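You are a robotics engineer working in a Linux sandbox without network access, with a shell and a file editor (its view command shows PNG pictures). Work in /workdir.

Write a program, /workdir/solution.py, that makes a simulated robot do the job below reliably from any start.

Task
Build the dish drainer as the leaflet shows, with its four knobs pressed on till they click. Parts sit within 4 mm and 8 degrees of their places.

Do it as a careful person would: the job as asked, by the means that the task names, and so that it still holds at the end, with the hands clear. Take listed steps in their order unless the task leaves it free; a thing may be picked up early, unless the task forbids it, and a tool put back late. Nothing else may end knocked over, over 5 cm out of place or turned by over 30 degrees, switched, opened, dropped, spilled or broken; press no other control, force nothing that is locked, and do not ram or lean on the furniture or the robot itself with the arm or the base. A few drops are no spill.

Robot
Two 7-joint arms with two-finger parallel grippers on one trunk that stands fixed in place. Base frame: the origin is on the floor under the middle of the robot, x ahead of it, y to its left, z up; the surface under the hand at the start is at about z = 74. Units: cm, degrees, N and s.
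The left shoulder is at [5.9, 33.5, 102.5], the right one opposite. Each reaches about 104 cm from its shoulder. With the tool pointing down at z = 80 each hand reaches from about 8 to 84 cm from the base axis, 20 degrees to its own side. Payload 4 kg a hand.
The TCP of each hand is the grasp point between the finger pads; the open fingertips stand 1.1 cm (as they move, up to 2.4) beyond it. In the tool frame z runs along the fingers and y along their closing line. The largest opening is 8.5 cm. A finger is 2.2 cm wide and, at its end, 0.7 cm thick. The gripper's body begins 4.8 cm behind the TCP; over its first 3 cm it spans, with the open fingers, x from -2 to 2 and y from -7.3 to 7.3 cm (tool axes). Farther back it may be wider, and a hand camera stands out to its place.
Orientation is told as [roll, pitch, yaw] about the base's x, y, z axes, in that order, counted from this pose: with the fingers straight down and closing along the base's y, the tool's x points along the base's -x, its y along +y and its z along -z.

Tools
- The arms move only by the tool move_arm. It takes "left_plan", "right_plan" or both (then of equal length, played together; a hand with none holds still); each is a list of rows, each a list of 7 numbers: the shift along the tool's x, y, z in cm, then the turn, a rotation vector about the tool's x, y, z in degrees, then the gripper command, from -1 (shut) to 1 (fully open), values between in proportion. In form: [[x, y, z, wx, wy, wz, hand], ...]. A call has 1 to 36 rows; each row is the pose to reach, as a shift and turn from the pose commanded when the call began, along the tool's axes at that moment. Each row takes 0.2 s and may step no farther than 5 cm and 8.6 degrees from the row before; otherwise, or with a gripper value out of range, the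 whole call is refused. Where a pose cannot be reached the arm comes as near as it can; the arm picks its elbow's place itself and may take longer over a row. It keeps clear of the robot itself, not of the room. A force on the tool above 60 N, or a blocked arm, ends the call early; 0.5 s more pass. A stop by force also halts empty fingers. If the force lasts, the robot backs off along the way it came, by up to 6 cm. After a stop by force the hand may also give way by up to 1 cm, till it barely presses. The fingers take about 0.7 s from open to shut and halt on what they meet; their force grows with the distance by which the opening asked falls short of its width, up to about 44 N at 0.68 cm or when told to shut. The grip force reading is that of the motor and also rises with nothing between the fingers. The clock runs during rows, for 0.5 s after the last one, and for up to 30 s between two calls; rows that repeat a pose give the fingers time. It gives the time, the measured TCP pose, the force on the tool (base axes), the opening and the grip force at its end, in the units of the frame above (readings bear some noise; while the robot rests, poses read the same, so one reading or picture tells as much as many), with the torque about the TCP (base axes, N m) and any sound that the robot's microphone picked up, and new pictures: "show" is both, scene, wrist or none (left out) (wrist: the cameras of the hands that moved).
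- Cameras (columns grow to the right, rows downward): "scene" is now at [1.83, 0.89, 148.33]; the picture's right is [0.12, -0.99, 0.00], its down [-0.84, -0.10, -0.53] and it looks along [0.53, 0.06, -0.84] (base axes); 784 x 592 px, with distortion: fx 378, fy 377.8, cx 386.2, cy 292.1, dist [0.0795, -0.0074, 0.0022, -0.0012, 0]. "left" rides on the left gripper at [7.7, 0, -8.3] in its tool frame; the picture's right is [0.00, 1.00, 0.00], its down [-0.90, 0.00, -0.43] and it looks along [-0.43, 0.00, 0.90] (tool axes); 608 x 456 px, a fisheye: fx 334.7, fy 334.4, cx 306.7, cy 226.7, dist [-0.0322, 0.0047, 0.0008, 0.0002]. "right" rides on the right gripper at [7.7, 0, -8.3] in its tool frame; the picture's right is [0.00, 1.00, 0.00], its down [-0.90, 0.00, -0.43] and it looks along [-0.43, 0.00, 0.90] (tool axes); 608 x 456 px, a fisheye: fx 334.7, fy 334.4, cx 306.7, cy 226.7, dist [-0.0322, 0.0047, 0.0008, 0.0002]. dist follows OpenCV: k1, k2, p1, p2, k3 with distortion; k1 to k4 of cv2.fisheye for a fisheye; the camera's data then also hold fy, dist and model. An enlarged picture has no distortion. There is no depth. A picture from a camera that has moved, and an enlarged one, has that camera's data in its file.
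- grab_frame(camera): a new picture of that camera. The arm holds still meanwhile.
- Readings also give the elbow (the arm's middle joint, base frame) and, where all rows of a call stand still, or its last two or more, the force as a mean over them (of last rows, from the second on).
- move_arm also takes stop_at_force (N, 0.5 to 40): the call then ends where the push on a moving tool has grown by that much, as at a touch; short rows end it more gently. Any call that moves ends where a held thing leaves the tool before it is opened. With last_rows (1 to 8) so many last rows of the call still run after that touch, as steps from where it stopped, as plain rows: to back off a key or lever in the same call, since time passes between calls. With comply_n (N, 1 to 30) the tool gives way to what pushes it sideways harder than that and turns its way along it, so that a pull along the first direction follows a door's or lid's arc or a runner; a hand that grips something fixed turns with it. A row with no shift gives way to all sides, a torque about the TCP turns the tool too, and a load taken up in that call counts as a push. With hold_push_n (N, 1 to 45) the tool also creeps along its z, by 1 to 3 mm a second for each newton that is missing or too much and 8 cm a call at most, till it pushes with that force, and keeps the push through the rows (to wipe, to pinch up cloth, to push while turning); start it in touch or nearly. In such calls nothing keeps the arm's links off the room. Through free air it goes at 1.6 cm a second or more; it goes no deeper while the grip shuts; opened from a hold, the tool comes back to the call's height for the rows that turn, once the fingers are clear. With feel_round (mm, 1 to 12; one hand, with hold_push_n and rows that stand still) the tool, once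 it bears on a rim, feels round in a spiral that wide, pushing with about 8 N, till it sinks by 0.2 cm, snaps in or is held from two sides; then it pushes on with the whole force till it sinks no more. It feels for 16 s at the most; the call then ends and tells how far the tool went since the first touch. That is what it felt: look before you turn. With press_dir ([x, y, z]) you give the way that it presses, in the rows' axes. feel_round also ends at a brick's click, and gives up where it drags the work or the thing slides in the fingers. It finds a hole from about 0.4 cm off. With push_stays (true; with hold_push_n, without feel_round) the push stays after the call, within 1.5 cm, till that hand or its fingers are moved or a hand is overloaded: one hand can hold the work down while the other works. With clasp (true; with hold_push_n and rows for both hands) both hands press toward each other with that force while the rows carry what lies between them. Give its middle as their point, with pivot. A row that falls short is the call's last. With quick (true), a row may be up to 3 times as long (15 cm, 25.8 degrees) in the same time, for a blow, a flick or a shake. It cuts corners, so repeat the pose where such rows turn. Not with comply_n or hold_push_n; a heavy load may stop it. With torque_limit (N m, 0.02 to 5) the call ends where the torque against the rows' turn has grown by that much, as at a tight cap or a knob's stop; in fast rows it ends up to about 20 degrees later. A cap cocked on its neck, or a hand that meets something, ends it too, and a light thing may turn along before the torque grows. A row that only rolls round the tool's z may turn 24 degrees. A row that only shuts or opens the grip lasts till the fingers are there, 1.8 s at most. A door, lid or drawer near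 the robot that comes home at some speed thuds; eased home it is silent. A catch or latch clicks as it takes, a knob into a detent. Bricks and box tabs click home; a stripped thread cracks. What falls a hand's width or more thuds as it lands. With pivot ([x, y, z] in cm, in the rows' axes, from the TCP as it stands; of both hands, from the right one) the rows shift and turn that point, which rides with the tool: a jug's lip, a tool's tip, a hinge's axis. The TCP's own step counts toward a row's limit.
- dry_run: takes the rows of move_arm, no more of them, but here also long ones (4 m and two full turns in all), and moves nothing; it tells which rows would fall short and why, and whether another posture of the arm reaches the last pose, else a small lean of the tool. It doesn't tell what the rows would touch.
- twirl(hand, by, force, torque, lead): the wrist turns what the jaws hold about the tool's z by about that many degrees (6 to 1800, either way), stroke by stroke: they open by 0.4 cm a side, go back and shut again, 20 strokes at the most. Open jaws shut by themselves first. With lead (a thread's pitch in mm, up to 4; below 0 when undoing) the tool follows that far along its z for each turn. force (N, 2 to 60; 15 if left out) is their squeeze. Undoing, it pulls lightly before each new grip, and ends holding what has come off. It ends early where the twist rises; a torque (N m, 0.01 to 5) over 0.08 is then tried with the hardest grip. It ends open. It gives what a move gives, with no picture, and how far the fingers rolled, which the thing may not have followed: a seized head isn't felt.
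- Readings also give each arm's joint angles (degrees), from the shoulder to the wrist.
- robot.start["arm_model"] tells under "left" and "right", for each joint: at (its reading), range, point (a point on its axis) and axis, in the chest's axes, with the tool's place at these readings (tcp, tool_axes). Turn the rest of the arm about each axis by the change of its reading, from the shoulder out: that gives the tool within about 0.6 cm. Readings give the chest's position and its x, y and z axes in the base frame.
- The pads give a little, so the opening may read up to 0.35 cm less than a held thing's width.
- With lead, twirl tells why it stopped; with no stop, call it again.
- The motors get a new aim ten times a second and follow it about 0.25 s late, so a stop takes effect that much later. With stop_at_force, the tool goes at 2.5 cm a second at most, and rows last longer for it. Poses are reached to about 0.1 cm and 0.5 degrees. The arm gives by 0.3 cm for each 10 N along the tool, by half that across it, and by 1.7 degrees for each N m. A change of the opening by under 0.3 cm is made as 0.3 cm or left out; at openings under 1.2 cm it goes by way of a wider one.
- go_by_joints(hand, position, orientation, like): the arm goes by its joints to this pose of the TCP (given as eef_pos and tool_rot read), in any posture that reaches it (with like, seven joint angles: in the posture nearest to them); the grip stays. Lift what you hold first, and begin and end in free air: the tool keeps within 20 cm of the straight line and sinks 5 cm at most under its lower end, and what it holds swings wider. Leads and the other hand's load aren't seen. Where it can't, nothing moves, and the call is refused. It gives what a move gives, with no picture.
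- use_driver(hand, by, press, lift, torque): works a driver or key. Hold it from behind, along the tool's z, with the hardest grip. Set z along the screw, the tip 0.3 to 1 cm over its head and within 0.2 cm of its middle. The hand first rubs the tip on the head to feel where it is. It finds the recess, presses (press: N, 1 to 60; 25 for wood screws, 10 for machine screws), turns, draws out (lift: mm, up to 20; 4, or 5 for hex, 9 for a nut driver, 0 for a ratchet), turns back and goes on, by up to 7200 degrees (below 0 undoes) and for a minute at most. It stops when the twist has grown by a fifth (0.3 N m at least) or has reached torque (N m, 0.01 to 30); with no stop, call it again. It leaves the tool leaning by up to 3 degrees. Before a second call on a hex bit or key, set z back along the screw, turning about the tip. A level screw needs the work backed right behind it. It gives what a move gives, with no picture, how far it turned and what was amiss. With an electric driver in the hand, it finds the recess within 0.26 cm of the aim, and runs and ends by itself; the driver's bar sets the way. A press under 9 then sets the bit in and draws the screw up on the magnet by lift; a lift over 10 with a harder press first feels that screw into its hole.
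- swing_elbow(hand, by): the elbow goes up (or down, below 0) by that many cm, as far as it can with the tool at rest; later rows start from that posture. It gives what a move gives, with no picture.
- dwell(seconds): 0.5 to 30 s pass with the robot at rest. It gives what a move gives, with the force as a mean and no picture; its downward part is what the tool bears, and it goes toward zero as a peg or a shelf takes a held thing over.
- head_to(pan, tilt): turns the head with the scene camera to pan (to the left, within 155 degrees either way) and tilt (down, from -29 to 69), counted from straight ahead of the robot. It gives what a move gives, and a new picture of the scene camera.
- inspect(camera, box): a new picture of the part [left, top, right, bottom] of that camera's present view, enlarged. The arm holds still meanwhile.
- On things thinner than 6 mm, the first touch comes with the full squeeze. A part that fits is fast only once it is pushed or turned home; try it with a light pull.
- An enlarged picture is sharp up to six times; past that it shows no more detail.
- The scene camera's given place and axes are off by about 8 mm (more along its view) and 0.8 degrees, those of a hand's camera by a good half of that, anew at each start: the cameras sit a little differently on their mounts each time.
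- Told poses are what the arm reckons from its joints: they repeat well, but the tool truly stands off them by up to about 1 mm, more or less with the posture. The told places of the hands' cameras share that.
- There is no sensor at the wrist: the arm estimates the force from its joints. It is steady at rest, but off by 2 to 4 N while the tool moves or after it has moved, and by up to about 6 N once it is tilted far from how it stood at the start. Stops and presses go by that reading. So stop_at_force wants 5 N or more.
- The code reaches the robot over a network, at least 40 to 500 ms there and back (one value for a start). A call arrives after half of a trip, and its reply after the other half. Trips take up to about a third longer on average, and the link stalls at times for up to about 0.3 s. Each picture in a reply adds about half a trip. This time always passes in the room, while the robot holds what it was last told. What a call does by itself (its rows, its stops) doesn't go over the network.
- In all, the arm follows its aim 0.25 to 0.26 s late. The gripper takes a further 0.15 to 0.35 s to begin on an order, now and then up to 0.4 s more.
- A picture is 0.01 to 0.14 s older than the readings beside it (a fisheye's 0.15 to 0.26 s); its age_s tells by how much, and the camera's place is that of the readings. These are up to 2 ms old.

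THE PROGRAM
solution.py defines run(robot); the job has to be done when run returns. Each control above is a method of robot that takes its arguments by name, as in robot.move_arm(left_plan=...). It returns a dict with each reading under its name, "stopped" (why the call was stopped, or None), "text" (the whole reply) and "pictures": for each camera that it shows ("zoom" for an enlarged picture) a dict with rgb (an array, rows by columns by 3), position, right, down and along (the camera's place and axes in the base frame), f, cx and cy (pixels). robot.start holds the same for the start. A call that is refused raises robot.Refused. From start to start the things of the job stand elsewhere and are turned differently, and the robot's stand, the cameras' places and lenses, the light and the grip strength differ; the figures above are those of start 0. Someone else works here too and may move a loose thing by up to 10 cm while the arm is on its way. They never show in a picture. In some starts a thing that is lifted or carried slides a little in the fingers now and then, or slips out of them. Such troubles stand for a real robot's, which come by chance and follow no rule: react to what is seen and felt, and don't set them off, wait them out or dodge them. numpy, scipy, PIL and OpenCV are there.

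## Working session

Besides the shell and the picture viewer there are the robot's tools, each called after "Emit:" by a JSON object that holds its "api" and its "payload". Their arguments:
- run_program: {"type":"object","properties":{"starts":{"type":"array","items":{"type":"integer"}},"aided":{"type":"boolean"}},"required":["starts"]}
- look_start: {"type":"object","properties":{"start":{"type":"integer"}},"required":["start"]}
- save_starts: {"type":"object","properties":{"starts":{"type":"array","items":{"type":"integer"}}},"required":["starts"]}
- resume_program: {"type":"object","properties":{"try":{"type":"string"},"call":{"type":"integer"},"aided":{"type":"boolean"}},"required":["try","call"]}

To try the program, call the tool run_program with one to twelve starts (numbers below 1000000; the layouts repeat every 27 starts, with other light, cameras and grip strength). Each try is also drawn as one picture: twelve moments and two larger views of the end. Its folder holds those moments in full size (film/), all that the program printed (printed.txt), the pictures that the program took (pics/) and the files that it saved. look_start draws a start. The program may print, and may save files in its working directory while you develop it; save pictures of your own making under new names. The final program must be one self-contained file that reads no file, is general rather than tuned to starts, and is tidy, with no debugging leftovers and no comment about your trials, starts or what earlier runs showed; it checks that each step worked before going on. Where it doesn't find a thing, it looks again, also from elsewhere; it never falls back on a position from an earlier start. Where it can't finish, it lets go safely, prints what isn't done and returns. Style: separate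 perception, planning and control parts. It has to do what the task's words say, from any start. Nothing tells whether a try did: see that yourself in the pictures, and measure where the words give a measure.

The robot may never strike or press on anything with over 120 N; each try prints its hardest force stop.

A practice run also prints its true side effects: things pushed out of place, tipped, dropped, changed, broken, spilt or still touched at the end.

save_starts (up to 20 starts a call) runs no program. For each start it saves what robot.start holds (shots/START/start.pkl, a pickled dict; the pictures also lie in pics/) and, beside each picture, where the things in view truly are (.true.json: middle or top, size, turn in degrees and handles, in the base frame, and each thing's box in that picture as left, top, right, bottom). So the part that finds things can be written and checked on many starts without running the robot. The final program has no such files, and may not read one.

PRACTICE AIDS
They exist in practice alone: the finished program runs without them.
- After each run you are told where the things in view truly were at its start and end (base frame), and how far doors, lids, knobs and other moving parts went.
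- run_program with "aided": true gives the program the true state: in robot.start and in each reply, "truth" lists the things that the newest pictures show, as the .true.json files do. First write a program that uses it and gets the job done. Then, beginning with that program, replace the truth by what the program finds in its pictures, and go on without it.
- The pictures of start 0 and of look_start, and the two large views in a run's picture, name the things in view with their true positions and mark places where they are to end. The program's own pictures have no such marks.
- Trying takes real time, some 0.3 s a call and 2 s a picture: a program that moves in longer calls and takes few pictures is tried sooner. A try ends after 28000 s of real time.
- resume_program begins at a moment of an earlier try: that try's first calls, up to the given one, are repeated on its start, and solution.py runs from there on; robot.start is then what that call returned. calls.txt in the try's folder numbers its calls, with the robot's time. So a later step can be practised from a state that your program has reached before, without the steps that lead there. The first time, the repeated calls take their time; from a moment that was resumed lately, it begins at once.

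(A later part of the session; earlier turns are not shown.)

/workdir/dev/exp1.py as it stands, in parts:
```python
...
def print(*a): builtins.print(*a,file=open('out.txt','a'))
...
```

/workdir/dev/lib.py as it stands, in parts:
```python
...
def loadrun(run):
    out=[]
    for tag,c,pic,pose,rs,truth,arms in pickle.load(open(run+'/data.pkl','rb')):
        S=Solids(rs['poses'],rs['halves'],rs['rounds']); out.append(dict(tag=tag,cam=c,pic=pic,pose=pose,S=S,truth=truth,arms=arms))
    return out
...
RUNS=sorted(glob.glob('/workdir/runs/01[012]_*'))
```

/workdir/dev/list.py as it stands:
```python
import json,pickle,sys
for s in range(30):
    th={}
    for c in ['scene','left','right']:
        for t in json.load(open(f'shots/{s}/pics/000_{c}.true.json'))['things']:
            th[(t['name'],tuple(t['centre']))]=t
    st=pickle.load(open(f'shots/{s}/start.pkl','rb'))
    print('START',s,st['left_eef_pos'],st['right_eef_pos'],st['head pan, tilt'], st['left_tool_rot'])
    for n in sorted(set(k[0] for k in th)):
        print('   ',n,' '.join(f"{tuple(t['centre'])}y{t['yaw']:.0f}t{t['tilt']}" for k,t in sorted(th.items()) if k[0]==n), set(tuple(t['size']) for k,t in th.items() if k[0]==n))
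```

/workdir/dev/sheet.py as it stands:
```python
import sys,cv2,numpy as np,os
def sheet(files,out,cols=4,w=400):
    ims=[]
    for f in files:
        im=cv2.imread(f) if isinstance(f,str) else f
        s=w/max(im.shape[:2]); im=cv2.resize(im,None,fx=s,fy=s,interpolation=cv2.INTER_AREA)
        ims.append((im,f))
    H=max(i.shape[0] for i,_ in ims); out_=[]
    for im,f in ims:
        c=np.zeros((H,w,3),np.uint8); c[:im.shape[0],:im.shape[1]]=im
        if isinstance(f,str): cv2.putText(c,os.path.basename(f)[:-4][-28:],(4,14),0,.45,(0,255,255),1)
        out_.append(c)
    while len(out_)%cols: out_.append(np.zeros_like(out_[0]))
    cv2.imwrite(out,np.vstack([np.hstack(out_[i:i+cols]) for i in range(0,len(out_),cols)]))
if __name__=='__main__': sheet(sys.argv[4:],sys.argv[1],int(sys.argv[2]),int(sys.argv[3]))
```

```bash
cd /workdir; cat src/30_vision.py
```

```text
# ======================================================================================
# Perception: fitting models to pictures
# ======================================================================================

EDGE_STEP = 0.07  # a step of the log intensity that counts as a clear edge


def sample(image, pixels, interpolation=cv2.INTER_LINEAR):
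    pixels = pixels.astype(np.float32)
    return cv2.remap(image, pixels[..., 0], pixels[..., 1], interpolation, borderMode=cv2.BORDER_REPLICATE)


def edge_fields(shades, blur):
    """Edge directions as complex numbers below 1: one field for each shade, and one for any edge."""
    smooth = cv2.GaussianBlur(shades, (0, 0), blur)
    scale = np.hypot(blur, 1.0) * np.sqrt(2 * np.pi) / 8
    steps = cv2.Sobel(smooth, -1, 1, 0, scale=scale) + 1j * cv2.Sobel(smooth, -1, 0, 1, scale=scale)
    power = np.abs(steps) ** 2
    unsigned = (steps ** 2).sum(-1) / (power.sum(-1) + EDGE_STEP ** 2)
    return np.dstack([steps / np.sqrt(power + EDGE_STEP ** 2), unsigned]).astype(np.complex64)


def edge_weights(normals, cues):
    """What the edge fields are multiplied with to score edges of these outward normals."""
    normals = normals[..., 0] - 1j * normals[..., 1]
    return np.where(cues[:, 0] == ANY[0], normals ** 2, -cues[:, 1] * normals)


class View:
    """An undistorted picture, the pose of its camera, and the solids of the robot in front of it."""

    def __init__(self, picture, pose, robot_solids=Solids()):
        self.pose, self.robot_solids = pose, robot_solids
        self.focal = picture["f"]
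        self.centre = np.array([picture["cx"], picture["cy"]], float)
        self.size = np.array(picture["rgb"].shape[1::-1])
        red, green, blue = np.log(picture["rgb"].astype(np.float32) + 12).transpose(2, 0, 1)
        self.shades = np.dstack([(red + green + blue) / 3, green - red, (red - blue) / 2])
        self.smooth = cv2.GaussianBlur(self.shades, (0, 0), 0.9)

    @property
    def eye(self):
        return self.pose[:3, 3]

    def local(self, points):
        return (points - self.eye) @ self.pose[:3, :3]

    def project(self, points):
        local = self.local(points)
        return local[..., :2] / np.maximum(local[..., 2:], 0.1) * self.focal + self.centre

    def rays(self, pixels):
        flat = (np.asarray(pixels, float) - self.centre) / self.focal
        return np.concatenate([flat, np.ones_like(flat[..., :1])], -1) @ self.pose[:3, :3].T

    def on_level(self, rays, height):
        return self.eye + rays * ((height - self.eye[2]) / np.minimum(rays[..., 2], -1e-3))[..., None]

    def scale(self, points):
        """Pixels per cm at these points."""
        return self.focal / np.maximum(self.local(points)[..., 2], 0.1)

    def contains(self, points, border=4):
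        pixels = self.project(points)
        return ((pixels > border) & (pixels < self.size - 1 - border)).all(-1)

    def visible(self, shape, pose, others):
        """The part of a thing's outline that this picture shows."""
        outline = shape.outline(pose, self.eye)
        outline = outline.only(self.contains(outline.points))
        if len(outline.points):
            outline = outline.only(~(others + shape.solids.at(pose)).hide(self.eye, outline.points))
        if len(outline.points):
            outline = outline.only(~self.robot_solids.hide(self.eye, outline.points, slack=-0.02))
        return outline

    def normals(self, outline):
        """The outward normals of an outline in the picture."""
        pixels = self.project(outline.points)
        along = unit(self.project(outline.points + 0.01 * outline.along) - pixels)
        normals = along[:, ::-1] * (1, -1)
        outward = self.project(outline.points + 0.01 * outline.outward) - pixels
        return normals * np.where(dot(normals, outward) < 0, -1, 1)[:, None]

    def edges_near(self, outline, reach):
        """For each point of an outline, the nearby edge: its pixel, normal and clearness (0 to 1)."""
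        pixels, normals = self.project(outline.points), self.normals(outline)
        window = np.maximum(reach * self.scale(outline.points), 1.5)[:, None]
        offsets = np.arange(-np.ceil(window.max()) - 2, np.ceil(window.max()) + 2.1, 0.5)
        across = pixels[:, None] + offsets[:, None] * normals[:, None]
        along = (normals[:, ::-1] * (1, -1))[:, None]
        profile = np.mean([sample(self.smooth, across + k * along) for k in (-2, 0, 2)], 0)
        steps = 1.7 * (profile[:, :-4] - profile[:, 4:])
        steps = np.dstack([steps, np.linalg.norm(steps, axis=-1)])
        rows, offsets = np.arange(len(pixels)), offsets[3:-3]
        steps = steps[rows, :, outline.cues[:, 0]] * outline.cues[:, 1:]
        before, here, after = steps[:, :-2], steps[:, 1:-1], steps[:, 2:]
        clearness = np.where((here >= before) & (here > after) & (here > 0) & (np.abs(offsets) <= window),
                             here ** 2 / (here ** 2 + EDGE_STEP ** 2), 0)
        best = np.argmax(clearness * np.abs(here) ** 0.5 * np.exp(-(offsets / window) ** 2), 1)
        before, here, after = before[rows, best], here[rows, best], after[rows, best]
        offset = offsets[best] + 0.25 * np.clip((before - after) / np.minimum(before - 2 * here + after, -1e-9), -1, 1)
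        return pixels + offset[:, None] * normals, normals, clearness[rows, best]


class Unknown:
    """A small rigid motion about a frame, with the standard deviations expected of it."""

    def __init__(self, about, shifts, turns):
        self.about = about
        self.spread = np.concatenate([np.broadcast_to(shifts, 3), np.broadcast_to(turns, 3)]).astype(float)
        self.value = np.zeros(6)  # in standard deviations

    @property
    def motion(self):
        step = self.value * self.spread
        return self.about @ frame(step[:3], rotation(step[3:])) @ inverse(self.about)

    def slopes(self, points, directions):
        """How far points move along these directions for one standard deviation of each freedom."""
        now = self.motion @ self.about
        turning = np.cross(points - now[:3, 3], directions)
        return np.hstack([directions @ self.about[:3, :3], np.radians(turning @ now[:3, :3])]) * self.spread


class Guess(Unknown):
    """A thing whose pose is roughly known."""

    def __init__(self, shape, pose, shifts, turns, about=None):
        super().__init__(frame(pose[:3, 3]) if about is None else about, shifts, turns)
        self.shape, self.start = shape, pose

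    @property
    def pose(self):
        return self.motion @ self.start


def others_than(guess, guesses, solids):
    return sum((g.shape.solids.at(g.pose) for g in guesses if g is not guess), solids)


def fit(guesses, views, solids, reaches=(0.2, 0.1, 0.05), camera_errors=None):
    """Moves the guesses till their outlines lie on the pictures' edges.

    camera_errors lists for each view the unknown motions of its camera, which are found too.
    """
    camera_errors = camera_errors or [[] for _ in views]
    unknowns = list(dict.fromkeys([*guesses, *itertools.chain(*camera_errors)]))
    column = {unknown: slice(6 * i, 6 * i + 6) for i, unknown in enumerate(unknowns)}
    told = [view.pose for view in views]
    for reach in reaches:
        matches = []
        for (view, errors), guess in itertools.product(zip(views, camera_errors), guesses):
            outline = view.visible(guess.shape, guess.pose, others_than(guess, guesses, solids))
            if len(outline.points):
                own = moved(inverse(guess.pose), outline.points)
                matches.append((view, errors, guess, own, *view.edges_near(outline, reach)))
        for _ in range(4):
            values = np.concatenate([unknown.value for unknown in unknowns])
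            information, pull = np.eye(len(values)), -values
            for view, errors, guess, own, pixels, normals, clearness in matches:
                points = moved(guess.pose, own)
                local = view.local(points)
                planes = np.c_[normals, -dot(normals, pixels - view.centre) / view.focal]
                misses = dot(planes, local)
                slopes = np.zeros((len(own), len(values)))
                slopes[:, column[guess]] = guess.slopes(points, planes @ view.pose[:3, :3].T)
                for error in errors:
                    slopes[:, column[error]] = -error.slopes(local, planes)
                noise = np.hypot(0.02, 0.5 / view.scale(points))
                weights = clearness / (2 * noise) ** 2 / (1 + (misses / np.maximum(noise, reach / 3)) ** 2)
                information += slopes.T @ (slopes * weights[:, None])
                pull -= slopes.T @ (weights * misses)
            step = np.linalg.solve(information, pull)
            for unknown in unknowns:
                unknown.value = unknown.value + step[column[unknown]]
            for view, pose, errors in zip(views, told, camera_errors):
                view.pose = np.linalg.multi_dot([pose, np.eye(4), *(error.motion for error in errors)])


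def scan(guess, views, solids, blurs=(0.2, 0.1, 0.05), count=1500):
    """Tries many poses within a guess's spread, and moves it to the one that shows best."""
    random = np.random.default_rng(0)
    spread = np.ones(6)
    for blur in blurs:
        steps = random.standard_normal((count, 6)) * spread * random.uniform(0.3, 1.3, (count, 1))
        steps[0] = 0
        scores, total = np.zeros(count), 0
        for view in views:
            outline = view.visible(guess.shape, guess.pose, solids)
            outline = outline.only(slice(None, None, 1 + len(outline.points) // 200))
            if len(outline.points) == 0:
                continue
            motions = np.stack([guess.slopes(outline.points, np.tile(axis, (len(outline.points), 1)))
                                for axis in (X, Y, Z)], -1)
            shrink = min(1.0, 1.5 / (blur * view.scale(outline.points).mean()))
            small = cv2.resize(view.shades, None, fx=shrink, fy=shrink, interpolation=cv2.INTER_AREA)
            fields = np.pad(edge_fields(small, max(0.7, shrink * blur * view.scale(outline.points).mean())),
                            ((1, 1), (1, 1), (0, 0)))
            pixels = view.project(outline.points + np.tensordot(steps, motions, (1, 1)))
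            cells = np.clip(np.round((pixels + 0.5) * shrink + 0.5), 0, np.array(fields.shape[1::-1]) - 1).astype(int)
            found = fields[cells[..., 1], cells[..., 0], outline.cues[:, 0]]
            scores += (found * edge_weights(view.normals(outline), outline.cues)).real.sum(1)
            total += len(outline.points)
        scores = scores / max(total, 1) - 0.006 * ((guess.value + steps) ** 2).sum(1)
        order = np.argsort(-scores)
        guess.value = guess.value + steps[order[0]]
        spread = np.clip(np.sqrt(((steps[order[:20]] - steps[order[0]]) ** 2).mean(0)), spread / 4, spread)


def support(shape, pose, views, solids):
    """How well the pictures bear out a thing at this pose: about 0 if not at all, up to 1."""
    scores = []
    for view in views:
        outline = view.visible(shape, pose, solids)
        if len(outline.points):
            blur = float(np.clip(0.05 * view.scale(outline.points).mean(), 0.8, 2.5))
            pixels = np.round(view.project(outline.points)).astype(int)
            low = np.maximum(pixels.min(0) - 8, 0)
            crop = view.shades[low[1]:pixels[:, 1].max() + 9, low[0]:pixels[:, 0].max() + 9]
            found = edge_fields(crop, blur)[pixels[:, 1] - low[1], pixels[:, 0] - low[0], outline.cues[:, 0]]
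            scores.extend((found * edge_weights(view.normals(outline), outline.cues)).real)
    return np.sum(scores) / max(len(scores), 20)


def search(shape, pose, view, reach, yaws, cell=0.25, count=3):
    """The best few poses of a thing that may have slid and turned about the vertical from this one."""
    points = shape.outline(pose, view.eye).points
    level = points[:, 2].mean()
    radius = 1.5 * np.linalg.norm(points - (*pose[:2, 3], level), axis=1).max() + 1
    sizes = [fft.next_fast_len(int(2 * (r + radius) / cell)) for r in np.broadcast_to(reach, 2)]
    offsets = np.stack(np.meshgrid(*[fft.fftfreq(n, 1 / n) * cell for n in sizes]), -1)
    ground = np.dstack([pose[:2, 3] + fft.fftshift(offsets, (0, 1)), np.full(sizes[::-1], level)])
    blur = max(0.3, 0.4 * cell * view.scale(points).mean())
    top_view = sample(cv2.GaussianBlur(view.shades, (0, 0), blur), view.project(ground))
    fields = edge_fields(top_view, 0.8) * view.contains(ground)[..., None]
    spectra = fft.fft2(fft.ifftshift(fields, (0, 1)), axes=(0, 1))
    best, best_yaw = np.full(sizes[::-1], -1.0), np.zeros(sizes[::-1])
    for yaw in yaws:
        turned = frame(pose[:3, 3], rotation(yaw * Z) @ pose[:3, :3])
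        outline = shape.outline(turned, view.eye)
        outline = outline.only(~shape.solids.at(turned).hide(view.eye, outline.points))
        flat, ahead, out = (view.on_level(outline.points + 0.01 * step - view.eye, level)[:, :2]
                            for step in (0, outline.along, outline.outward))
        normals = unit(ahead - flat)[:, ::-1] * (1, -1)
        weights = edge_weights(normals * np.where(dot(normals, out - flat) < 0, -1, 1)[:, None], outline.cues)
        cells = np.round((pose[:2, 3] - flat) / cell).astype(int) % sizes
        spectrum = 0
        for shade in np.unique(outline.cues[:, 0]):
            kernel, chosen = np.zeros(sizes[::-1], np.complex64), outline.cues[:, 0] == shade
            np.add.at(kernel, (cells[chosen, 1], cells[chosen, 0]), weights[chosen])
            spectrum = spectrum + fft.fft2(kernel) * spectra[..., shade]
        scores = fft.ifft2(spectrum).real / len(weights)
        best_yaw[scores > best] = yaw
        best = np.maximum(best, scores)
    best[(np.abs(offsets) > reach).any(-1)] = -1
    found = []
    for _ in range(count):
        peak = np.unravel_index(np.argmax(best), best.shape)
        if best[peak] > 0:
            found.append(frame(pose[:3, 3] + (*offsets[peak], 0), rotation(best_yaw[peak] * Z) @ pose[:3, :3]))
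        best[np.linalg.norm(offsets - offsets[peak], axis=-1) < 2] = -1
    return found
```

```bash
cd /workdir; cat src/50_motion.py src/70_rig.py; cat dev/lib.py
```

```text
# ======================================================================================
# Planning: reach, room for the hand, paths
# ======================================================================================

DOWN = np.diag([-1.0, 1.0, -1.0])  # the tool's axes at roll, pitch and yaw 0
ROW_STEP, ROW_TURN = 4.0, 7.0
WIDE_OPEN = 8.5


def tool_pose(position, tilt, heading):
    return frame(position, rotation(tilt) @ rotation(heading * Z) @ DOWN)


def ramp(values, start, end):
    """0 up to the start, 1 at the end and endless beyond it."""
    share = np.maximum((values - start) / (end - start), 0)
    return np.where(share > 1, np.inf, share ** 2)


class Reach:
    """What an arm can reach, reckoned from its shoulder, elbow and wrist."""
    SWIVELS = np.array([25.0, 10.0, 40.0])  # how far outward the elbow may stand

    def __init__(self, start, side):
        model = start["arm_model"][side]
        joints = np.array([model["point"][i] for i in (1, 3, 5)] + [model["tcp"]])
        self.upper_arm, self.forearm, self.hand = np.linalg.norm(np.diff(joints, axis=0), axis=1)
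        self.shoulder = np.array(start["chest position"]) + joints[0] @ np.array(start["chest axes"])
        self.outward = np.sign(self.shoulder[1])
        self.longest = self.upper_arm + self.forearm - 0.7

    def wrist(self, poses):
        return poses[..., :3, 3] - self.hand * poses[..., :3, 2]

    def _forearms(self, poses):
        """The forearm's direction at each pose and swivel."""
        line = (self.wrist(poses) - self.shoulder)[:, None]
        length, way = np.linalg.norm(line, axis=-1, keepdims=True), unit(line)
        along = (self.upper_arm ** 2 - self.forearm ** 2 + length ** 2) / (2 * length)
        swivels = np.radians(self.SWIVELS)[:, None]
        aside = np.cos(swivels) * unit(Z - way[..., 2:] * way) + np.sin(swivels) * self.outward * unit(np.cross(Z, way))
        return unit(line - along * way - aside * np.sqrt(np.maximum(self.upper_arm ** 2 - along ** 2, 0)))

    def strain(self, poses):
        """How near the arm is to its limits at each pose: 0 at ease, endless out of reach."""
        length = np.linalg.norm(self.wrist(poses) - self.shoulder, axis=-1)
        forearms, axes = self._forearms(poses), poses[:, None, :3, 2]
        roll = angle(forearms - dot(forearms, axes)[..., None] * axes, poses[:, None, :3, 0])
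        wrist = ramp(angle(forearms, axes), 95, 114) + ramp(-angle(forearms, axes), -30, -10) + ramp(roll, 120, 165)
        return ((wrist + 0.3 * (self.SWIVELS != self.SWIVELS[0])).min(1)
                + 2 * ramp(length, self.longest - 5, self.longest) + 2 * ramp(-length, -34, -27))

    def attitude(self, pose, elbow=None):
        """A pose's tilt, and its heading counted so that the last joint's stop is never crossed."""
        forearm = self._forearms(pose[None])[0, 0] if elbow is None else self.wrist(pose) - elbow
        tilt = swing(-Z, pose[:3, 2])
        upright = rotation(-tilt)
        stop, heading = (np.degrees(np.arctan2(v[1], v[0])) for v in (upright @ forearm, -upright @ pose[:3, 0]))
        return tilt, stop + (heading - stop) % 360

    def leaned_into_reach(self, pose):
        """The pose, leaned about the TCP as far as is needed to bring the wrist within reach."""
        axis = unit(np.cross(pose[:3, 3] - self.shoulder, Z))
        for _ in range(30):
            length = np.linalg.norm(self.wrist(pose) - self.shoulder)
            if 27 <= length <= self.longest:
                break
            pose = frame(pose[:3, 3], rotation(axis if length > 27 else -axis) @ pose[:3, :3])
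        return pose


@functools.lru_cache(None)
def hand_points(opening):
    """Points on the hand, in the tool frame, and the gap that each should keep."""
    skins = [solids.skin(spacing) for solids, spacing in zip(hand_solids(opening), (0.6, 1.2, 2.5, 1.6))]
    return np.vstack(skins), np.repeat((0.05, 0.25, 0.9, 0.7), [len(skin) for skin in skins])


def room(solids, poses, opening, load=None):
    """The least spare gap between the solids and the hand with its load at any of the poses."""
    points, gaps = hand_points(round(opening, 1))
    if load is not None:
        points, gaps = np.vstack([points, load]), np.concatenate([gaps, np.zeros(len(load))])
    return min((solids.distance(moved(pose, points), 3.0) - gaps).min() for pose in poses)


def straight(start, end, step=ROW_STEP, turn_step=ROW_TURN):
    """Poses from one, not included, to another."""
    way, twist = end[:3, 3] - start[:3, 3], rotation_vector(end[:3, :3] @ start[:3, :3].T)
    count = int(max(np.linalg.norm(way) / step, np.linalg.norm(twist) / turn_step)) + 1
    return [frame(start[:3, 3] + share * way, rotation(share * twist) @ start[:3, :3])
            for share in np.arange(1, count + 1) / count]


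def crossing(reach, start, elbow, end, height, bow):
    """Poses that go up to a height, across in a bow toward the robot, and down to the end."""
    (tilt, heading), (last_tilt, last_heading) = reach.attitude(start, elbow), reach.attitude(end)
    first, last = (np.array([*pose[:2, 3], max(height, pose[2, 3])]) for pose in (start, end))
    turning = np.hypot(last_heading - heading, np.linalg.norm(last_tilt - tilt))
    count = int(max((np.linalg.norm(last - first) + 2 * bow) / ROW_STEP, turning / ROW_TURN) * 1.05) + 1
    across = [tool_pose(first + share * (last - first) - bow * np.sin(np.pi * share) * X,
                        tilt + share * (last_tilt - tilt), heading + share * (last_heading - heading))
              for share in np.arange(1, count + 1) / count]
    poses = straight(start, frame(first, start[:3, :3])) + across + straight(across[-1], end)
    path = [start]
    for pose in [reach.leaned_into_reach(pose) for pose in poses[:-1]] + [end]:
        if max(difference(path[-1], pose)) > 0.02:
            path += straight(path[-1], pose)
    return path[1:] or [end]


def find_path(reach, start, elbow, end, solids, opening, load=None):
    """The lowest crossing that keeps clear of the solids, or None."""
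    wanted = min(1.0, room(solids, [start, end], opening, load) - 0.1)
    lowest = min(start[2, 3], end[2, 3])
    for bow, height in itertools.product((0, 10, -10), lowest + np.array([0, 4, 8, 12, 16, 21, 27, 34])):
        path = crossing(reach, start, elbow, end, height, bow)
        close = [pose for a, b in zip([start] + path, path) for pose in straight(a, b, 2.0, 4.0)]
        margins = [min(1.0, wanted + 0.2 * min(np.linalg.norm(pose[:2, 3] - p[:2, 3]) for p in (start, end)))
                   for pose in close]
        if all(room(solids, [pose], opening, load) >= margin for pose, margin in zip(close, margins)):
            return path
    return None
# ======================================================================================
# Control: arms and cameras
# ======================================================================================

class Arm:
    """One arm with its gripper."""

    def __init__(self, robot, readings, side):
        self.robot, self.readings, self.side = robot, readings, side
        self.reach = Reach(robot.start, side)
        self.opening = WIDE_OPEN

    @property
    def pose(self):
        turned = Rotation.from_euler("xyz", self.readings[self.side + "_tool_rot"], degrees=True)
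        return frame(self.readings[self.side + "_eef_pos"], turned.as_matrix() @ DOWN)

    @property
    def width(self):
        return self.readings[self.side + "_grip_width"]

    @property
    def elbow(self):
        return np.array(self.readings[self.side + "_elbow"])

    def solids(self, with_camera=True):
        pads, links, body, camera = hand_solids(self.width)
        hand = pads + links + body + (camera if with_camera else Solids())
        return (hand.at(self.pose) + Solids.rod(self.reach.wrist(self.pose), self.elbow, 5.5)
                + Solids.rod(self.elbow, self.reach.shoulder, 6.0))

    def _rows(self, poses):
        command = float(np.clip(2 * self.opening / WIDE_OPEN - 1, -1, 1))
        steps = inverse(self.pose) @ np.array(poses)
        return [[*map(float, step[:3, 3]), *map(float, rotation_vector(step[:3, :3])), command] for step in steps]

    def move(self, poses, opening=None, **options):
        """Follows poses that lie a row apart, and returns the last reply."""
        self.opening = self.opening if opening is None else opening
        poses = list(poses)
        while True:
            poses = straight(self.pose, poses[0], 4.5, 8.0) + poses[1:]
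            rows = list(itertools.takewhile(lambda row: np.linalg.norm(row[3:6]) < 120, self._rows(poses[:36])))
            reply = self.robot.move_arm(**{self.side + "_plan": rows}, **options)
            self.readings.update(reply)
            poses = poses[len(rows):]
            if reply["stopped"] or not poses:
                return reply

    def go(self, pose, opening=None, step=ROW_STEP, **options):
        return self.move(straight(self.pose, pose, step), opening, **options)

    def stay(self, rows=1, opening=None, **options):
        return self.move([self.pose] * rows, opening, **options)


class Camera:
    """The head's camera or a hand's, giving enlarged pictures of chosen places."""

    def __init__(self, robot, name, lens, arms):
        self.robot, self.name, self.lens, self.arms = robot, name, lens, arms
        self.arm = arms.get(name)
        self.told_mount = inverse(self._carrier()) @ self._told(lens)
        self.correction = np.eye(4)

    def _carrier(self):
        return self.arm.pose if self.arm else np.eye(4)

    @staticmethod
    def _told(picture):
        axes = np.array([picture["right"], picture["down"], picture["along"]], float).T
        return frame(picture["position"], Rotation.from_matrix(axes).as_matrix())

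    @property
    def mount(self):
        return self.told_mount @ self.correction

    @property
    def pose(self):
        return self._carrier() @ self.mount

    def robot_solids(self):
        return sum((arm.solids(arm is not self.arm) for arm in self.arms.values()), Solids())

    def pixels(self, points, pose=None):
        """Where points lie in the plain picture, near enough for choosing a part to enlarge."""
        local = moved(inverse(self.pose if pose is None else pose), points)
        off_axis = np.arctan2(np.linalg.norm(local[:, :2], axis=1), local[:, 2])
        radius = off_axis if self.lens["model"] == "fisheye" else np.tan(np.minimum(off_axis, 1.1))
        radius = radius * (1 + self.lens["dist"][0] * radius ** 2)
        return unit(local[:, :2]) * radius[:, None] * self.lens["f"] + (self.lens["cx"], self.lens["cy"])

    @property
    def size(self):
        return np.array(self.lens["rgb"].shape[1::-1])

    def look(self, points, margin=1.0):
        """An enlarged picture of these points with a margin round them."""
        corners = np.concatenate([points + margin * sign * axis for axis in (X, Y, Z) for sign in (-1, 1)])
        pixels = np.clip(self.pixels(corners), 0, self.size)
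        half = np.minimum(np.maximum(np.ptp(pixels, axis=0), self.size / 6), self.size) / 2
        middle = np.clip((pixels.min(0) + pixels.max(0)) / 2, half, self.size - half)
        box = [int(edge) for edge in (*(middle - half), *(middle + half))]
        picture = self.robot.inspect(camera=self.name, box=box)["pictures"]["zoom"]
        told = frame((self._carrier() @ self.told_mount)[:3, 3], self._told(picture)[:3, :3])
        return View(picture, told @ self.correction, self.robot_solids())
import glob,sys,json,pickle,time
_src=''.join(open(f).read()+'\n\n' for f in sorted(glob.glob('/workdir/src/*.py')))
open('/tmp/_sol.py','w').write(_src)
exec(compile(_src,'/tmp/_sol.py','exec'))
sys.path.insert(0,'/workdir/dev')
from sheet import sheet
np.set_printoptions(precision=3,suppress=True,linewidth=180)
def told(p):
    u,_,vt=np.linalg.svd(np.array([p['right'],p['down'],p['along']],float).T); return frame(p['position'],u@vt)
def loadpic(f):
    d=json.load(open(f[:-4]+'.json')); d['rgb']=cv2.imread(f)[...,::-1].copy(); return d
def rgb_of(v):
    l,g,w=v.shades.transpose(2,0,1); r=l-g/3+2*w/3
    return np.clip(np.exp(np.dstack([r-2*w,r+g,r]))-12,0,255).astype(np.uint8)
def overlay(v,items,solids=None,scale=1,gain=1.3):
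    im=cv2.resize(np.clip(rgb_of(v)*gain,0,255).astype(np.uint8),None,fx=scale,fy=scale,interpolation=cv2.INTER_CUBIC)
    for k,(s,p) in enumerate(items):
        o=v.visible(s,p,sum((a.solids.at(b) for j,(a,b) in enumerate(items) if j!=k),solids or Solids()))
        for u,c in zip(v.project(o.points),o.cues):
            x,y=np.round((u+.5)*scale-.5).astype(int); im[y,x:x+1+(scale>1)]=[(0,0,255),(255,0,255),(255,255,0),(0,255,255)][c[0]]
    return im
def yaw_of(p): return np.degrees(np.arctan2(p[1,0],p[0,0]))
def show(p): return f'{p[:3,3].round(2)} yaw {yaw_of(p):.1f} tilt {angle(p[:3,2],Z):.1f}'
def loadrun(run):
    out=[]
    for tag,c,pic,pose,rs,truth,arms in pickle.load(open(run+'/data.pkl','rb')):
        S=Solids(rs['poses'],rs['halves'],rs['rounds']); out.append(dict(tag=tag,cam=c,pic=pic,pose=pose,S=S,truth=truth,arms=arms))
    return out
def mkview(d,corr=None): 
    v=View(d['pic'],d['pose']@(corr[d['cam']] if corr else np.eye(4)),d['S']); return v
RUNS=sorted(glob.glob('/workdir/runs/01[012]_*'))
```

```bash
cd /workdir; cat dev/exp1.py; cat dev/a3.py
```

```text
# ---- experiment: gather pictures, watch for disturbances (aided)
import pickle,time,builtins
def print(*a): builtins.print(*a,file=open('out.txt','a'))
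class Tap:
    def __init__(s,robot): s.r=robot; s.start=robot.start; s.Refused=robot.Refused; s.n=0; s.truth={}; s.log=[]; s.last=robot.start
    def __getattr__(s,name):
        f=getattr(s.r,name)
        def g(**kw):
            r=f(**kw); s.n+=1; s.last=r
            s.log.append((s.n,name,{k:v for k,v in kw.items()},{k:v for k,v in r.items() if k!='pictures'}))
            if r.get('stopped') or 'reach' in r['text'] or r.get('heard'): print(s.n,name,'stopped:',r.get('stopped'),'|',[l[:200] for l in r['text'].split('\n') if not l.startswith(('left_','right_','time','chest','head'))])
            return r
        return g
def run(robot):
    t0=time.time(); robot=Tap(robot); rd=dict(robot.start); arms={s:Arm(robot,rd,s) for s in ('left','right')}
    cams={s:Camera(robot,s,robot.start['pictures'][s],arms) for s in arms}
    things=lambda name:[t for t in (robot.last['truth']['things'] if isinstance(robot.last['truth'],dict) else robot.last['truth']) if name in t['name']]
    print(type(robot.start['truth']))
    data=[]
    def watch(a):
        o=a.reach.outward; return tool_pose((42,48*o,104),-30*o*X,-90*o)
    for a in arms.values():
        a.move(crossing(a.reach,a.pose,a.elbow,watch(a),104,0),WIDE_OPEN)
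    r=robot.head_to(pan=0,tilt=58); rd.update(r); cams['scene']=Camera(robot,'scene',r['pictures']['scene'],arms)
    pickle.dump((robot.start,r),open('start.pkl','wb'))
    def look(c,pts,tag,m=1):
        v=cams[c].look(np.array(pts,float),m); data.append((tag,c,robot.last['pictures']['zoom'],v.pose,v.robot_solids.__dict__,robot.last.get('truth'),{s:a.pose for s,a in arms.items()})); return v
    b=things('board')[0]; B=frame((*b['centre'][:2],74))@turn(Z,b['yaw'])
    ALL={n:things(n) for n in ('hoop','cup','post','rail','knob')}; ALL['post']=things('corner post')
    for ys in ((12,66),(-24,30),(-60,-6)): look('scene',[(x,y,z) for x in (16,82) for y in ys for z in (74,84)],'over')
    bp=moved(B,[(x,y,3) for x,y in CORNERS])
    look('scene',bp,'board',3)
    look('scene',[(B[0,3]+20,B[1,3]+y,74) for y in (-26,26)]+[(B[0,3]+35,B[1,3]+y,101) for y in (-26,26)],'leaflet',3)
    solids=Solids.box(shift(55,0,72),(90,200,4))+Solids.box(shift(B[0,3]+27.7,B[1,3],87)@turn(Y,28),(1,48,30))+Solids.box(shift(50,0,80),(70,130,12))
    for s,a in arms.items():
        look(s,bp,'watch',3)
        C=[]
        for h in range(0,360,30):
            for tl in [0*X]+list(25*ring(1,1)[::2]):
                for d in (27,36):
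                    T=tool_pose((0,0,0),tl,h); c=T@cams[s].mount; aim=c[:3,:3]@unit([0,-.2,1]); T[:3,3]=B[:3,3]+3*Z-d*aim-c[:3,3]; C.append((T,d))
        st=a.reach.strain(np.array([c[0] for c in C])); C=[c for c,x in zip(C,st) if x<.6 and room(solids,[c[0]],8.5)>1.5]
        chosen=[watch(a)]
        for i in range(5): chosen.append(max([c[0] for c in C if c[1]==(27,36)[i%2]],key=lambda T:min(difference(T,q)[1] for q in chosen)))
        for T in sorted(chosen[1:],key=lambda T:-a.reach.outward*a.reach.attitude(T)[1]):
            p=find_path(a.reach,a.pose,a.elbow,T,solids,8.5)
            if p is None: print('nopath'); continue
            a.move(p+p[-1:]); print(s,np.round(a.reach.attitude(T)[0]),round(a.reach.attitude(T)[1]),np.round(difference(T,a.pose),2),rd[s+'_joint angles']); look(s,bp,'calib',2)
        a.move(crossing(a.reach,a.pose,a.elbow,watch(a),104,0))
    print('dry',{k:v for k,v in robot.dry_run(left_plan=[[0,0,-10,0,0,0,1],[0,0,-100,0,0,0,1]]).items() if k!='truth'},{k:v for k,v in robot.dry_run(left_plan=[[0,0,5,0,0,0,1]]).items() if k!='truth'})
    print('calib done',round(time.time()-t0))
    def best(a,p,yaws):
        T=np.array([tool_pose(p,0*X,y) for y in yaws]); s=a.reach.strain(T); return T[np.argmin(s)] if np.isfinite(s.min()) else None
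    def carry(a,name,t,zg,yaws,w,dest,dyaws,zrel):
        T=best(a,(*t['centre'][:2],t['centre'][2]+zg),yaws); D=best(a,dest,dyaws)
        if T is None or D is None: print('skip',name); return
        a.move(crossing(a.reach,a.pose,a.elbow,raised(T,8),96,0),w)
        look(a.side,[t['centre']],'pre '+name,6)
        n=min(things(name),key=lambda q:np.linalg.norm(np.subtract(q['centre'],t['centre'])),default=None)
        if n is None or np.linalg.norm(np.subtract(n['centre'],t['centre']))>.3:
            print(robot.n,'MOVED',name,t['centre'],n); robot.grab_frame(camera='scene'); return
        a.go(T,stop_at_force=15); a.stay(1,0); w0=a.width
        def rel(tag):
            n=min(things(name),key=lambda q:np.linalg.norm(np.subtract(q['centre'],a.pose[:3,3]-zg*Z)),default=None)
            if n: print('   ',robot.n,name,tag,np.round(moved(inverse(a.pose),n['centre'])-zg*Z,1),n['tilt'],a.width)
        r=a.move(crossing(a.reach,a.pose,a.elbow,raised(D,3.5),96 if 'rail' not in name else 92,0)); rel('hover')
        if r['stopped'] or a.width<w0-.4:
            print(robot.n,'LOST',name,a.pose[:3,3]); a.stay(5); a.move(crossing(a.reach,a.pose,a.elbow,watch(a),104,0),8.5)
            look('scene',[(x,y,z) for x in (16,82) for y in (-55,60) for z in (74,84)],'lost'); print(things(name)); return
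        c=a.pose[:3,3]-zg*Z; pts=[c+s*(6 if 'rail' not in name else 15)*a.pose[:3,0] for s in (-1,1)]+[c+5*Z,c-8*Z]
        for cam in cams: look(cam,pts,'hover '+name,3)
        if zrel is None:
            r=a.move(crossing(a.reach,a.pose,a.elbow,raised(T,3),92,0)); rel('back'); D=T
            if r['stopped']: print(robot.n,'LOST',name,a.pose[:3,3]); a.stay(5); robot.grab_frame(camera='scene'); print(things(name)); return
        a.go(raised(D,-.4),step=.5,stop_at_force=8)
        if a.pose[2,3]>D[2,3]+.3 and zrel: a.stay(3,hold_push_n=10,feel_round=4)
        rel('down'); a.stay(1,w); a.go(raised(a.pose,6))
    L,R=arms['left'],arms['right']; y=b['yaw']
    for t,x in zip(sorted(ALL['hoop'],key=lambda t:t['centre'][1]),HOOP_ROW): carry(L,'hoop',t,4.95,[t['yaw']+90,t['yaw']-90],2.4,moved(B,(x,0,10.6)),[y+90,y-90],1)
    for t,(x,yy) in zip(ALL['cup'],RINGS):
        if t['tilt']<3: carry(L,'cup',t,3.1,range(0,360,45),7.4,moved(B,(x,yy,8.95)),[y+90,y-90],1)
    L.move(crossing(L.reach,L.pose,L.elbow,watch(L),104,0),8.5)
    for t,(x,yy) in zip(ALL['post'],CORNERS[1:]): carry(R,'corner post',t,2.8,[0,180],3.5,moved(B,(x,yy,9.4)),[y+90,y-90],1)
    for t in ALL['rail']: carry(R,'rail',t,2.05,[t['yaw'],t['yaw']+180],4,moved(B,(0,-9.2,12.5)),[y,y+180],None)
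    for t in ALL['knob']:
        if t['tilt']<3: carry(R,'knob',t,1.9,range(0,360,45),4,moved(B,(13.8,-9.2,13.2)),range(0,360,45),None)
    R.move(crossing(R.reach,R.pose,R.elbow,watch(R),104,0),8.5)
    for c in cams: look(c,bp,'end',6)
    pickle.dump(data,open('data.pkl','wb')); pickle.dump(robot.log,open('log.pkl','wb')); print('done',round(time.time()-t0))
exec(open('/workdir/dev/lib.py').read())
out={}
for run in RUNS:
    D=loadrun(run); tb=[t for t in D[1]['truth'] if 'board' in t['name']][0]; t0=time.time()
    v=mkview(D[3]); g=Guess(BOARD,search(BOARD,frame((*tb['centre'][:2],74)),v,4,range(-102,-78,3))[0],(.3,.3,0),(0,0,2)); scan(g,[v],Solids()); fit([g],[v],Solids()); B0=g.pose
    corr={}; Bs={}; s=''
    for h in ('left','right'):
        V=[mkview(d) for d in D if d['cam']==h and d['tag'] in('calib','watch')]
        # per view board estimate, then joint
        E=Unknown(np.eye(4),.5,.8); g=Guess(BOARD,B0,(1.5,1.5,.3),(0,0,1.5))
        errs=[[E,Unknown(np.eye(4),.03,.04)] for v in V]
        M=[]
        for v in V:
            p=search(BOARD,B0,v,3.5,(-2,0,2),count=1)[0]; q=Guess(BOARD,p,(.3,.3,.4),(.7,.7,1.5)); scan(q,[v],Solids()); fit([q],[v],Solids()); M.append(q.pose)
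        # linear start: feed the measured boards as shifted views
        m=np.mean([p[:3,3] for p in M[1:]],0); g=Guess(BOARD,frame((*m[:2],74),B0[:3,:3]),(1.5,1.5,.3),(0,0,1.5))
        fit([g],V,Solids(),(.6,.4,.25,.15,.08,.05),errs)
        corr[h]=E.motion; Bs[h]=g.pose
        s+=f" | {h[0]} {(g.pose[:3,3]-(*tb['centre'][:2],74)).round(2)} {yaw_of(g.pose)-tb['yaw']:.1f} E {(E.value*E.spread).round(2)} sup {min(support(BOARD,g.pose,[v],Solids()) for v in V):.2f} res {max(np.abs(e[1].value).max() for e in errs):.1f}"
    B=frame((Bs['left'][:3,3]+Bs['right'][:3,3])/2,Bs['left'][:3,:3])
    v=mkview(D[3]); E=Unknown(np.eye(4),(.8,.8,1.2),.8)
    # start from the offset seen
    v.pose=B@inverse(B0)@v.pose; first=v.pose
    g=Guess(BOARD,B,0,0); E=Unknown(inverse(v.pose)@frame(B[:3,3]),1,1); fit([g],[v],Solids(),(.2,.1,.05,.05),[[E]]); corr['scene']=inverse(D[3]['pose'])@v.pose
    print(run[-2:],s,'| sc',corr['scene'][:3,3].round(1),rotation_vector(corr['scene'][:3,:3]).round(1),round(support(BOARD,B,[v],Solids()),2),round(time.time()-t0))
    out[run]=(corr,B,Bs)
pickle.dump(out,open('dev/cal.pkl','wb'))
```

View /workdir/start0/pics/000_scene.png

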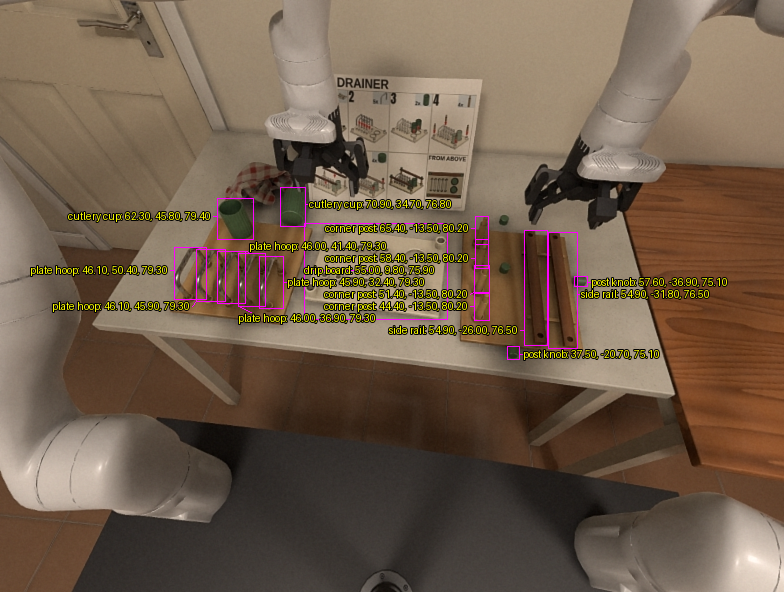

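```bash
cd /workdir; cat dev/sheet.py; cat > dev/t11.py <<'E'
exec(open('/workdir/dev/lib.py').read())
D=loadrun(RUNS[8])
print(RUNS[8])
for i,d in enumerate(D[:30]): print(i,d['tag'],d['cam'],d['pic']['rgb'].shape,round(d['pic']['f']))
sheet([d['pic']['rgb'] for d in D[:12]],'dev/o.png',4,480)
E
python dev/t11.py; python dev/list.py | head -60
```

```text
import sys,cv2,numpy as np,os
def sheet(files,out,cols=4,w=400):
    ims=[]
    for f in files:
        im=cv2.imread(f) if isinstance(f,str) else f
        s=w/max(im.shape[:2]); im=cv2.resize(im,None,fx=s,fy=s,interpolation=cv2.INTER_AREA)
        ims.append((im,f))
    H=max(i.shape[0] for i,_ in ims); out_=[]
    for im,f in ims:
        c=np.zeros((H,w,3),np.uint8); c[:im.shape[0],:im.shape[1]]=im
        if isinstance(f,str): cv2.putText(c,os.path.basename(f)[:-4][-28:],(4,14),0,.45,(0,255,255),1)
        out_.append(c)
    while len(out_)%cols: out_.append(np.zeros_like(out_[0]))
    cv2.imwrite(out,np.vstack([np.hstack(out_[i:i+cols]) for i in range(0,len(out_),cols)]))
if __name__=='__main__': sheet(sys.argv[4:],sys.argv[1],int(sys.argv[2]),int(sys.argv[3]))
/workdir/runs/012_start44
0 over scene (591, 784, 3) 740
1 over scene (591, 784, 3) 768
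2 over scene (591, 784, 3) 744
3 board scene (591, 784, 3) 2012
4 leaflet scene (591, 784, 3) 1184
5 watch left (608, 608, 3) 1199
6 calib left (608, 608, 3) 533
7 calib left (608, 608, 3) 624
8 calib left (608, 608, 3) 509
9 calib left (608, 608, 3) 355
10 calib left (608, 608, 3) 377
11 watch right (608, 608, 3) 1254
12 calib right (608, 608, 3) 530
13 calib right (608, 608, 3) 454
14 calib right (608, 608, 3) 510
15 calib right (608, 608, 3) 350
16 calib right (608, 608, 3) 553
17 pre hoop left (608, 608, 3) 1086
18 hover hoop left (608, 608, 3) 501
19 hover hoop right (608, 608, 3) 1734
20 hover hoop scene (591, 784, 3) 2363
21 pre hoop left (608, 608, 3) 1086
22 hover hoop left (608, 608, 3) 501
23 hover hoop right (608, 608, 3) 1742
24 hover hoop scene (591, 784, 3) 2364
25 pre hoop left (608, 608, 3) 1087
26 hover hoop left (608, 608, 3) 501
27 hover hoop right (608, 608, 3) 1749
28 hover hoop scene (591, 784, 3) 2364
29 pre hoop left (608, 608, 3) 1089
START 0 [51.33, 17.75, 102.98] [49.55, -22.21, 101.93] [6.8, 57.7] [0.0, -0.1, 0.0]
    corner post (44.4, -13.5, 80.2)y-90t0 (51.4, -13.5, 80.2)y-90t0 (58.4, -13.5, 80.2)y-90t0 (65.4, -13.5, 80.2)y-90t0 {(1.6, 1.6, 10.0)}
    cutlery cup (62.3, 45.8, 79.4)y126t0 (70.9, 34.7, 76.8)y-82t90 {(5.6, 5.6, 8.5)}
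    drip board (55.0, 9.8, 75.9)y-92t0 {(31.0, 22.0, 3.8)}
    plate hoop (45.9, 32.4, 79.3)y-91t0 (46.0, 36.9, 79.3)y-91t0 (46.0, 41.4, 79.3)y-91t0 (46.1, 45.9, 79.3)y-91t0 (46.1, 50.4, 79.3)y-91t0 {(1.0, 10.8, 8.1)}
    post knob (37.5, -20.7, 75.1)y79t86 (57.6, -36.9, 75.1)y-11t86 {(2.2, 2.2, 1.8)}
    side rail (54.9, -31.8, 76.5)y0t0 (54.9, -26.0, 76.5)y0t0 {(30.6, 2.4, 1.0)}
START 1 [42.55, 17.39, 108.31] [47.91, -25.72, 105.93] [16.9, 64.5] [0.0, 0.0, 0.0]
    corner post (29.4, -13.5, 80.2)y-90t0 (36.4, -13.5, 80.2)y-90t0 (43.4, -13.5, 80.2)y-90t0 (50.4, -13.5, 80.2)y-90t0 {(1.6, 1.6, 10.0)}
    cutlery cup (44.4, 31.6, 79.4)y153t0 (49.8, 51.3, 79.4)y-129t0 {(5.6, 5.6, 8.5)}
    drip board (41.4, 9.0, 75.9)y-90t0 {(31.0, 22.0, 3.8)}
    plate hoop (30.9, 50.8, 79.3)y-87t0 (31.1, 46.3, 79.3)y-87t0 (31.3, 41.8, 79.3)y-87t0 (31.6, 37.3, 79.3)y-87t0 (31.8, 32.8, 79.3)y-87t0 {(1.0, 10.8, 8.1)}
    post knob (19.9, -4.2, 74.9)y24t0 (29.3, -8.3, 75.1)y-36t90 {(2.2, 2.2, 1.8)}
    side rail (39.9, -31.8, 76.5)y0t0 (39.9, -26.0, 76.5)y0t0 {(30.6, 2.4, 1.0)}
START 2 [42.19, 18.29, 107.17] [47.32, -26.77, 100.47] [11.7, 64.6] [0.0, 0.0, 0.0]
    corner post (34.4, -13.8, 80.2)y-91t0 (41.4, -13.8, 80.2)y-91t0 (48.4, -13.9, 80.2)y-91t0 (55.4, -14.0, 80.2)y-91t0 {(1.6, 1.6, 10.0)}
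    cutlery cup (32.7, 57.5, 78.2)y124t0 (53.8, 29.2, 79.4)y36t0 {(5.6, 5.6, 8.5)}
    drip board (48.0, 7.6, 75.9)y-93t0 {(31.0, 22.0, 3.8)}
    plate hoop (37.7, 48.2, 79.3)y-88t0 (37.9, 43.7, 79.3)y-88t0 (38.1, 39.2, 79.3)y-88t0 (38.3, 34.7, 79.3)y-88t0 (38.5, 30.2, 79.3)y-88t0 {(1.0, 10.8, 8.1)}
    post knob (28.0, 10.8, 74.9)y-25t0 (43.3, -40.7, 74.9)y172t0 {(2.2, 2.2, 1.8)}
    side rail (44.8, -32.2, 76.5)y-1t0 (44.8, -26.4, 76.5)y-1t0 {(30.6, 2.4, 1.0)}
START 3 [51.02, 18.6, 103.53] [45.76, -29.35, 106.73] [4.9, 68.7] [0.0, 0.0, 0.0]
    corner post (39.4, -18.5, 80.2)y-90t0 (46.4, -18.5, 80.2)y-90t0 (53.4, -18.5, 80.2)y-90t0 (60.4, -18.5, 80.2)y-90t0 {(1.6, 1.6, 10.0)}
    cutlery cup (53.8, 33.4, 79.4)y45t0 (56.2, 50.9, 78.2)y-60t0 {(5.6, 5.6, 8.5)}
    drip board (50.9, 4.2, 75.9)y-96t0 {(31.0, 22.0, 3.8)}
    plate hoop (42.9, 27.0, 79.3)y-92t0 (43.1, 31.5, 79.3)y-92t0 (43.2, 36.0, 79.3)y-92t0 (43.4, 40.5, 79.3)y-92t0 (43.5, 45.0, 79.3)y-92t0 {(1.0, 10.8, 8.1)}
    post knob (33.0, -11.9, 74.9)y44t0 (68.2, -24.4, 74.9)y-157t0 {(2.2, 2.2, 1.8)}
    side rail (49.9, -36.8, 76.5)y0t0 (49.9, -31.0, 76.5)y0t0 {(30.6, 2.4, 1.0)}
START 4 [45.15, 8.7, 105.35] [43.23, -32.92, 106.46] [1.2, 57.2] [0.0, 0.0, 0.0]
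    corner post (39.4, -23.5, 80.2)y-90t0 (46.4, -23.5, 80.2)y-90t0 (53.4, -23.5, 80.2)y-90t0 (60.4, -23.5, 80.2)y-90t0 {(1.6, 1.6, 10.0)}
    cutlery cup (40.0, 46.7, 78.2)y-19t0 (57.9, 37.9, 79.4)y-49t0 {(5.6, 5.6, 8.5)}
    drip board (49.8, -1.9, 75.9)y-94t0 {(31.0, 22.0, 3.8)}
    plate hoop (39.1, 22.0, 79.3)y-96t0 (39.6, 26.5, 79.3)y-96t0 (40.1, 31.0, 79.3)y-96t0 (40.6, 35.5, 79.3)y-96t0 (41.0, 39.9, 79.3)y-96t0 {(1.0, 10.8, 8.1)}
    post knob (32.6, -2.6, 74.9)y-168t0 (34.0, -25.2, 76.1)y36t0 {(2.2, 2.2, 1.8)}
    side rail (49.9, -41.8, 76.5)y0t0 (49.9, -36.0, 76.5)y0t0 {(30.6, 2.4, 1.0)}
START 5 [51.58, 17.15, 98.18] [47.03, -27.27, 106.31] [7.6, 57.0] [0.0, 0.0, 0.1]
    corner post (44.5, -18.2, 80.2)y-90t0 (51.5, -18.1, 80.2)y-90t0 (58.5, -18.1, 80.2)y-90t0 (65.5, -18.0, 80.2)y-90t0 {(1.6, 1.6, 10.0)}
    cutlery cup (45.5, 53.9, 78.2)y46t0 (62.2, 38.3, 79.4)y-46t0 {(5.6, 5.6, 8.5)}
    drip board (58.4, 4.3, 75.9)y-83t0 {(31.0, 22.0, 3.8)}
    plate hoop (46.9, 26.5, 79.3)y-90t0 (46.9, 31.0, 79.3)y-90t0 (46.9, 35.5, 79.3)y-90t0 (46.9, 40.0, 79.3)y-90t0 (46.9, 44.5, 79.3)y-90t0 {(1.0, 10.8, 8.1)}
    post knob (35.1, -26.4, 74.9)y136t0 (37.1, 2.2, 74.9)y83t0 {(2.2, 2.2, 1.8)}
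    side rail (55.1, -36.4, 76.5)y0t0 (55.1, -30.6, 76.5)y0t0 {(30.6, 2.4, 1.0)}
START 6 [43.35, 15.48, 106.59] [51.49, -17.4, 103.03] [5.7, 52.4] [0.0, 0.0, 0.0]
    corner post (49.0, -13.4, 80.2)y-90t0 (56.0, -13.4, 80.2)y-90t0 (63.0, -13.3, 80.2)y-90t0 (70.0, -13.3, 80.2)y-90t0 {(1.6, 1.6, 10.0)}
    cutlery cup (66.3, 30.2, 79.4)y74t0 (70.3, 52.4, 79.4)y100t0 {(5.6, 5.6, 8.5)}
    drip board (61.3, 8.5, 75.9)y-88t0 {(31.0, 22.0, 3.8)}
    plate hoop (51.9, 49.4, 79.3)y-86t0 (52.2, 44.9, 79.3)y-86t0 (52.5, 40.4, 79.3)y-86t0 (52.8, 35.9, 79.3)y-86t0 (53.1, 31.5, 79.3)y-86t0 {(1.0, 10.8, 8.1)}
    post knob (44.5, -1.6, 74.9)y-39t0 (46.0, 6.8, 74.9)y-115t0 {(2.2, 2.2, 1.8)}
    side rail (59.6, -25.9, 76.5)y0t0 (59.7, -31.7, 76.5)y0t0 {(30.6, 2.4, 1.0)}
START 7 [48.41, 24.68, 99.0] [43.3, -15.4, 105.69] [5.0, 63.5] [0.0, 0.0, 0.0]
    corner post (39.4, -13.5, 80.2)y-90t0 (46.4, -13.5, 80.2)y-90t0 (53.4, -13.5, 80.2)y-90t0 (60.4, -13.5, 80.2)y-90t0 {(1.6, 1.6, 10.0)}
    cutlery cup (53.6, 33.9, 79.4)y-63t0 (60.4, 53.3, 79.4)y180t0 {(5.6, 5.6, 8.5)}
    drip board (50.9, 9.6, 75.9)y-93t0 {(31.0, 22.0, 3.8)}
    plate hoop (42.1, 32.9, 79.3)y-91t0 (42.2, 37.4, 79.3)y-91t0 (42.3, 41.9, 79.3)y-91t0 (42.4, 46.4, 79.3)y-91t0 (42.6, 50.9, 79.3)y-91t0 {(1.0, 10.8, 8.1)}
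    post knob (35.6, 10.2, 74.9)y-92t0 (43.5, -37.2, 74.9)y-88t0 {(2.2, 2.2, 1.8)}
    side rail (49.9, -31.8, 76.5)y0t0 (49.9, -26.0, 76.5)y0t0 {(30.6, 2.4, 1.0)}
START 8 [51.69, 16.73, 101.49] [47.36, -26.67, 106.02] [12.9, 64.8] [0.0, 0.0, 0.0]
    corner post (34.4, -18.5, 80.2)y-90t0 (41.4, -18.5, 80.2)y-90t0 (48.4, -18.5, 80.2)y-90t0 (55.4, -18.5, 80.2)y-90t0 {(1.6, 1.6, 10.0)}
    cutlery cup (36.1, 52.7, 78.2)y100t0 (50.6, 34.6, 79.4)y-7t0 {(5.6, 5.6, 8.5)}
    drip board (44.6, 4.0, 75.9)y-91t0 {(31.0, 22.0, 3.8)}Traceback (most recent call last):
  File "/workdir/dev/list.py", line 10, in <module>
    print('   ',n,' '.join(f"{tuple(t['centre'])}y{t['yaw']:.0f}t{t['tilt']}" for k,t in sorted(th.items()) if k[0]==n), set(tuple(t['size']) for k,t in th.items() if k[0]==n))
    ~~~~~^^^^^^^^^^^^^^^^^^^^^^^^^^^^^^^^^^^^^^^^^^^^^^^^^^^^^^^^^^^^^^^^^^^^^^^^^^^^^^^^^^^^^^^^^^^^^^^^^^^^^^^^^^^^^^^^^^^^^^^^^^^^^^^^^^^^^^^^^^^^^^^^^^^^^^^^^^^^^^^^^^^^^^^
BrokenPipeError: [Errno 32] Broken pipe
```

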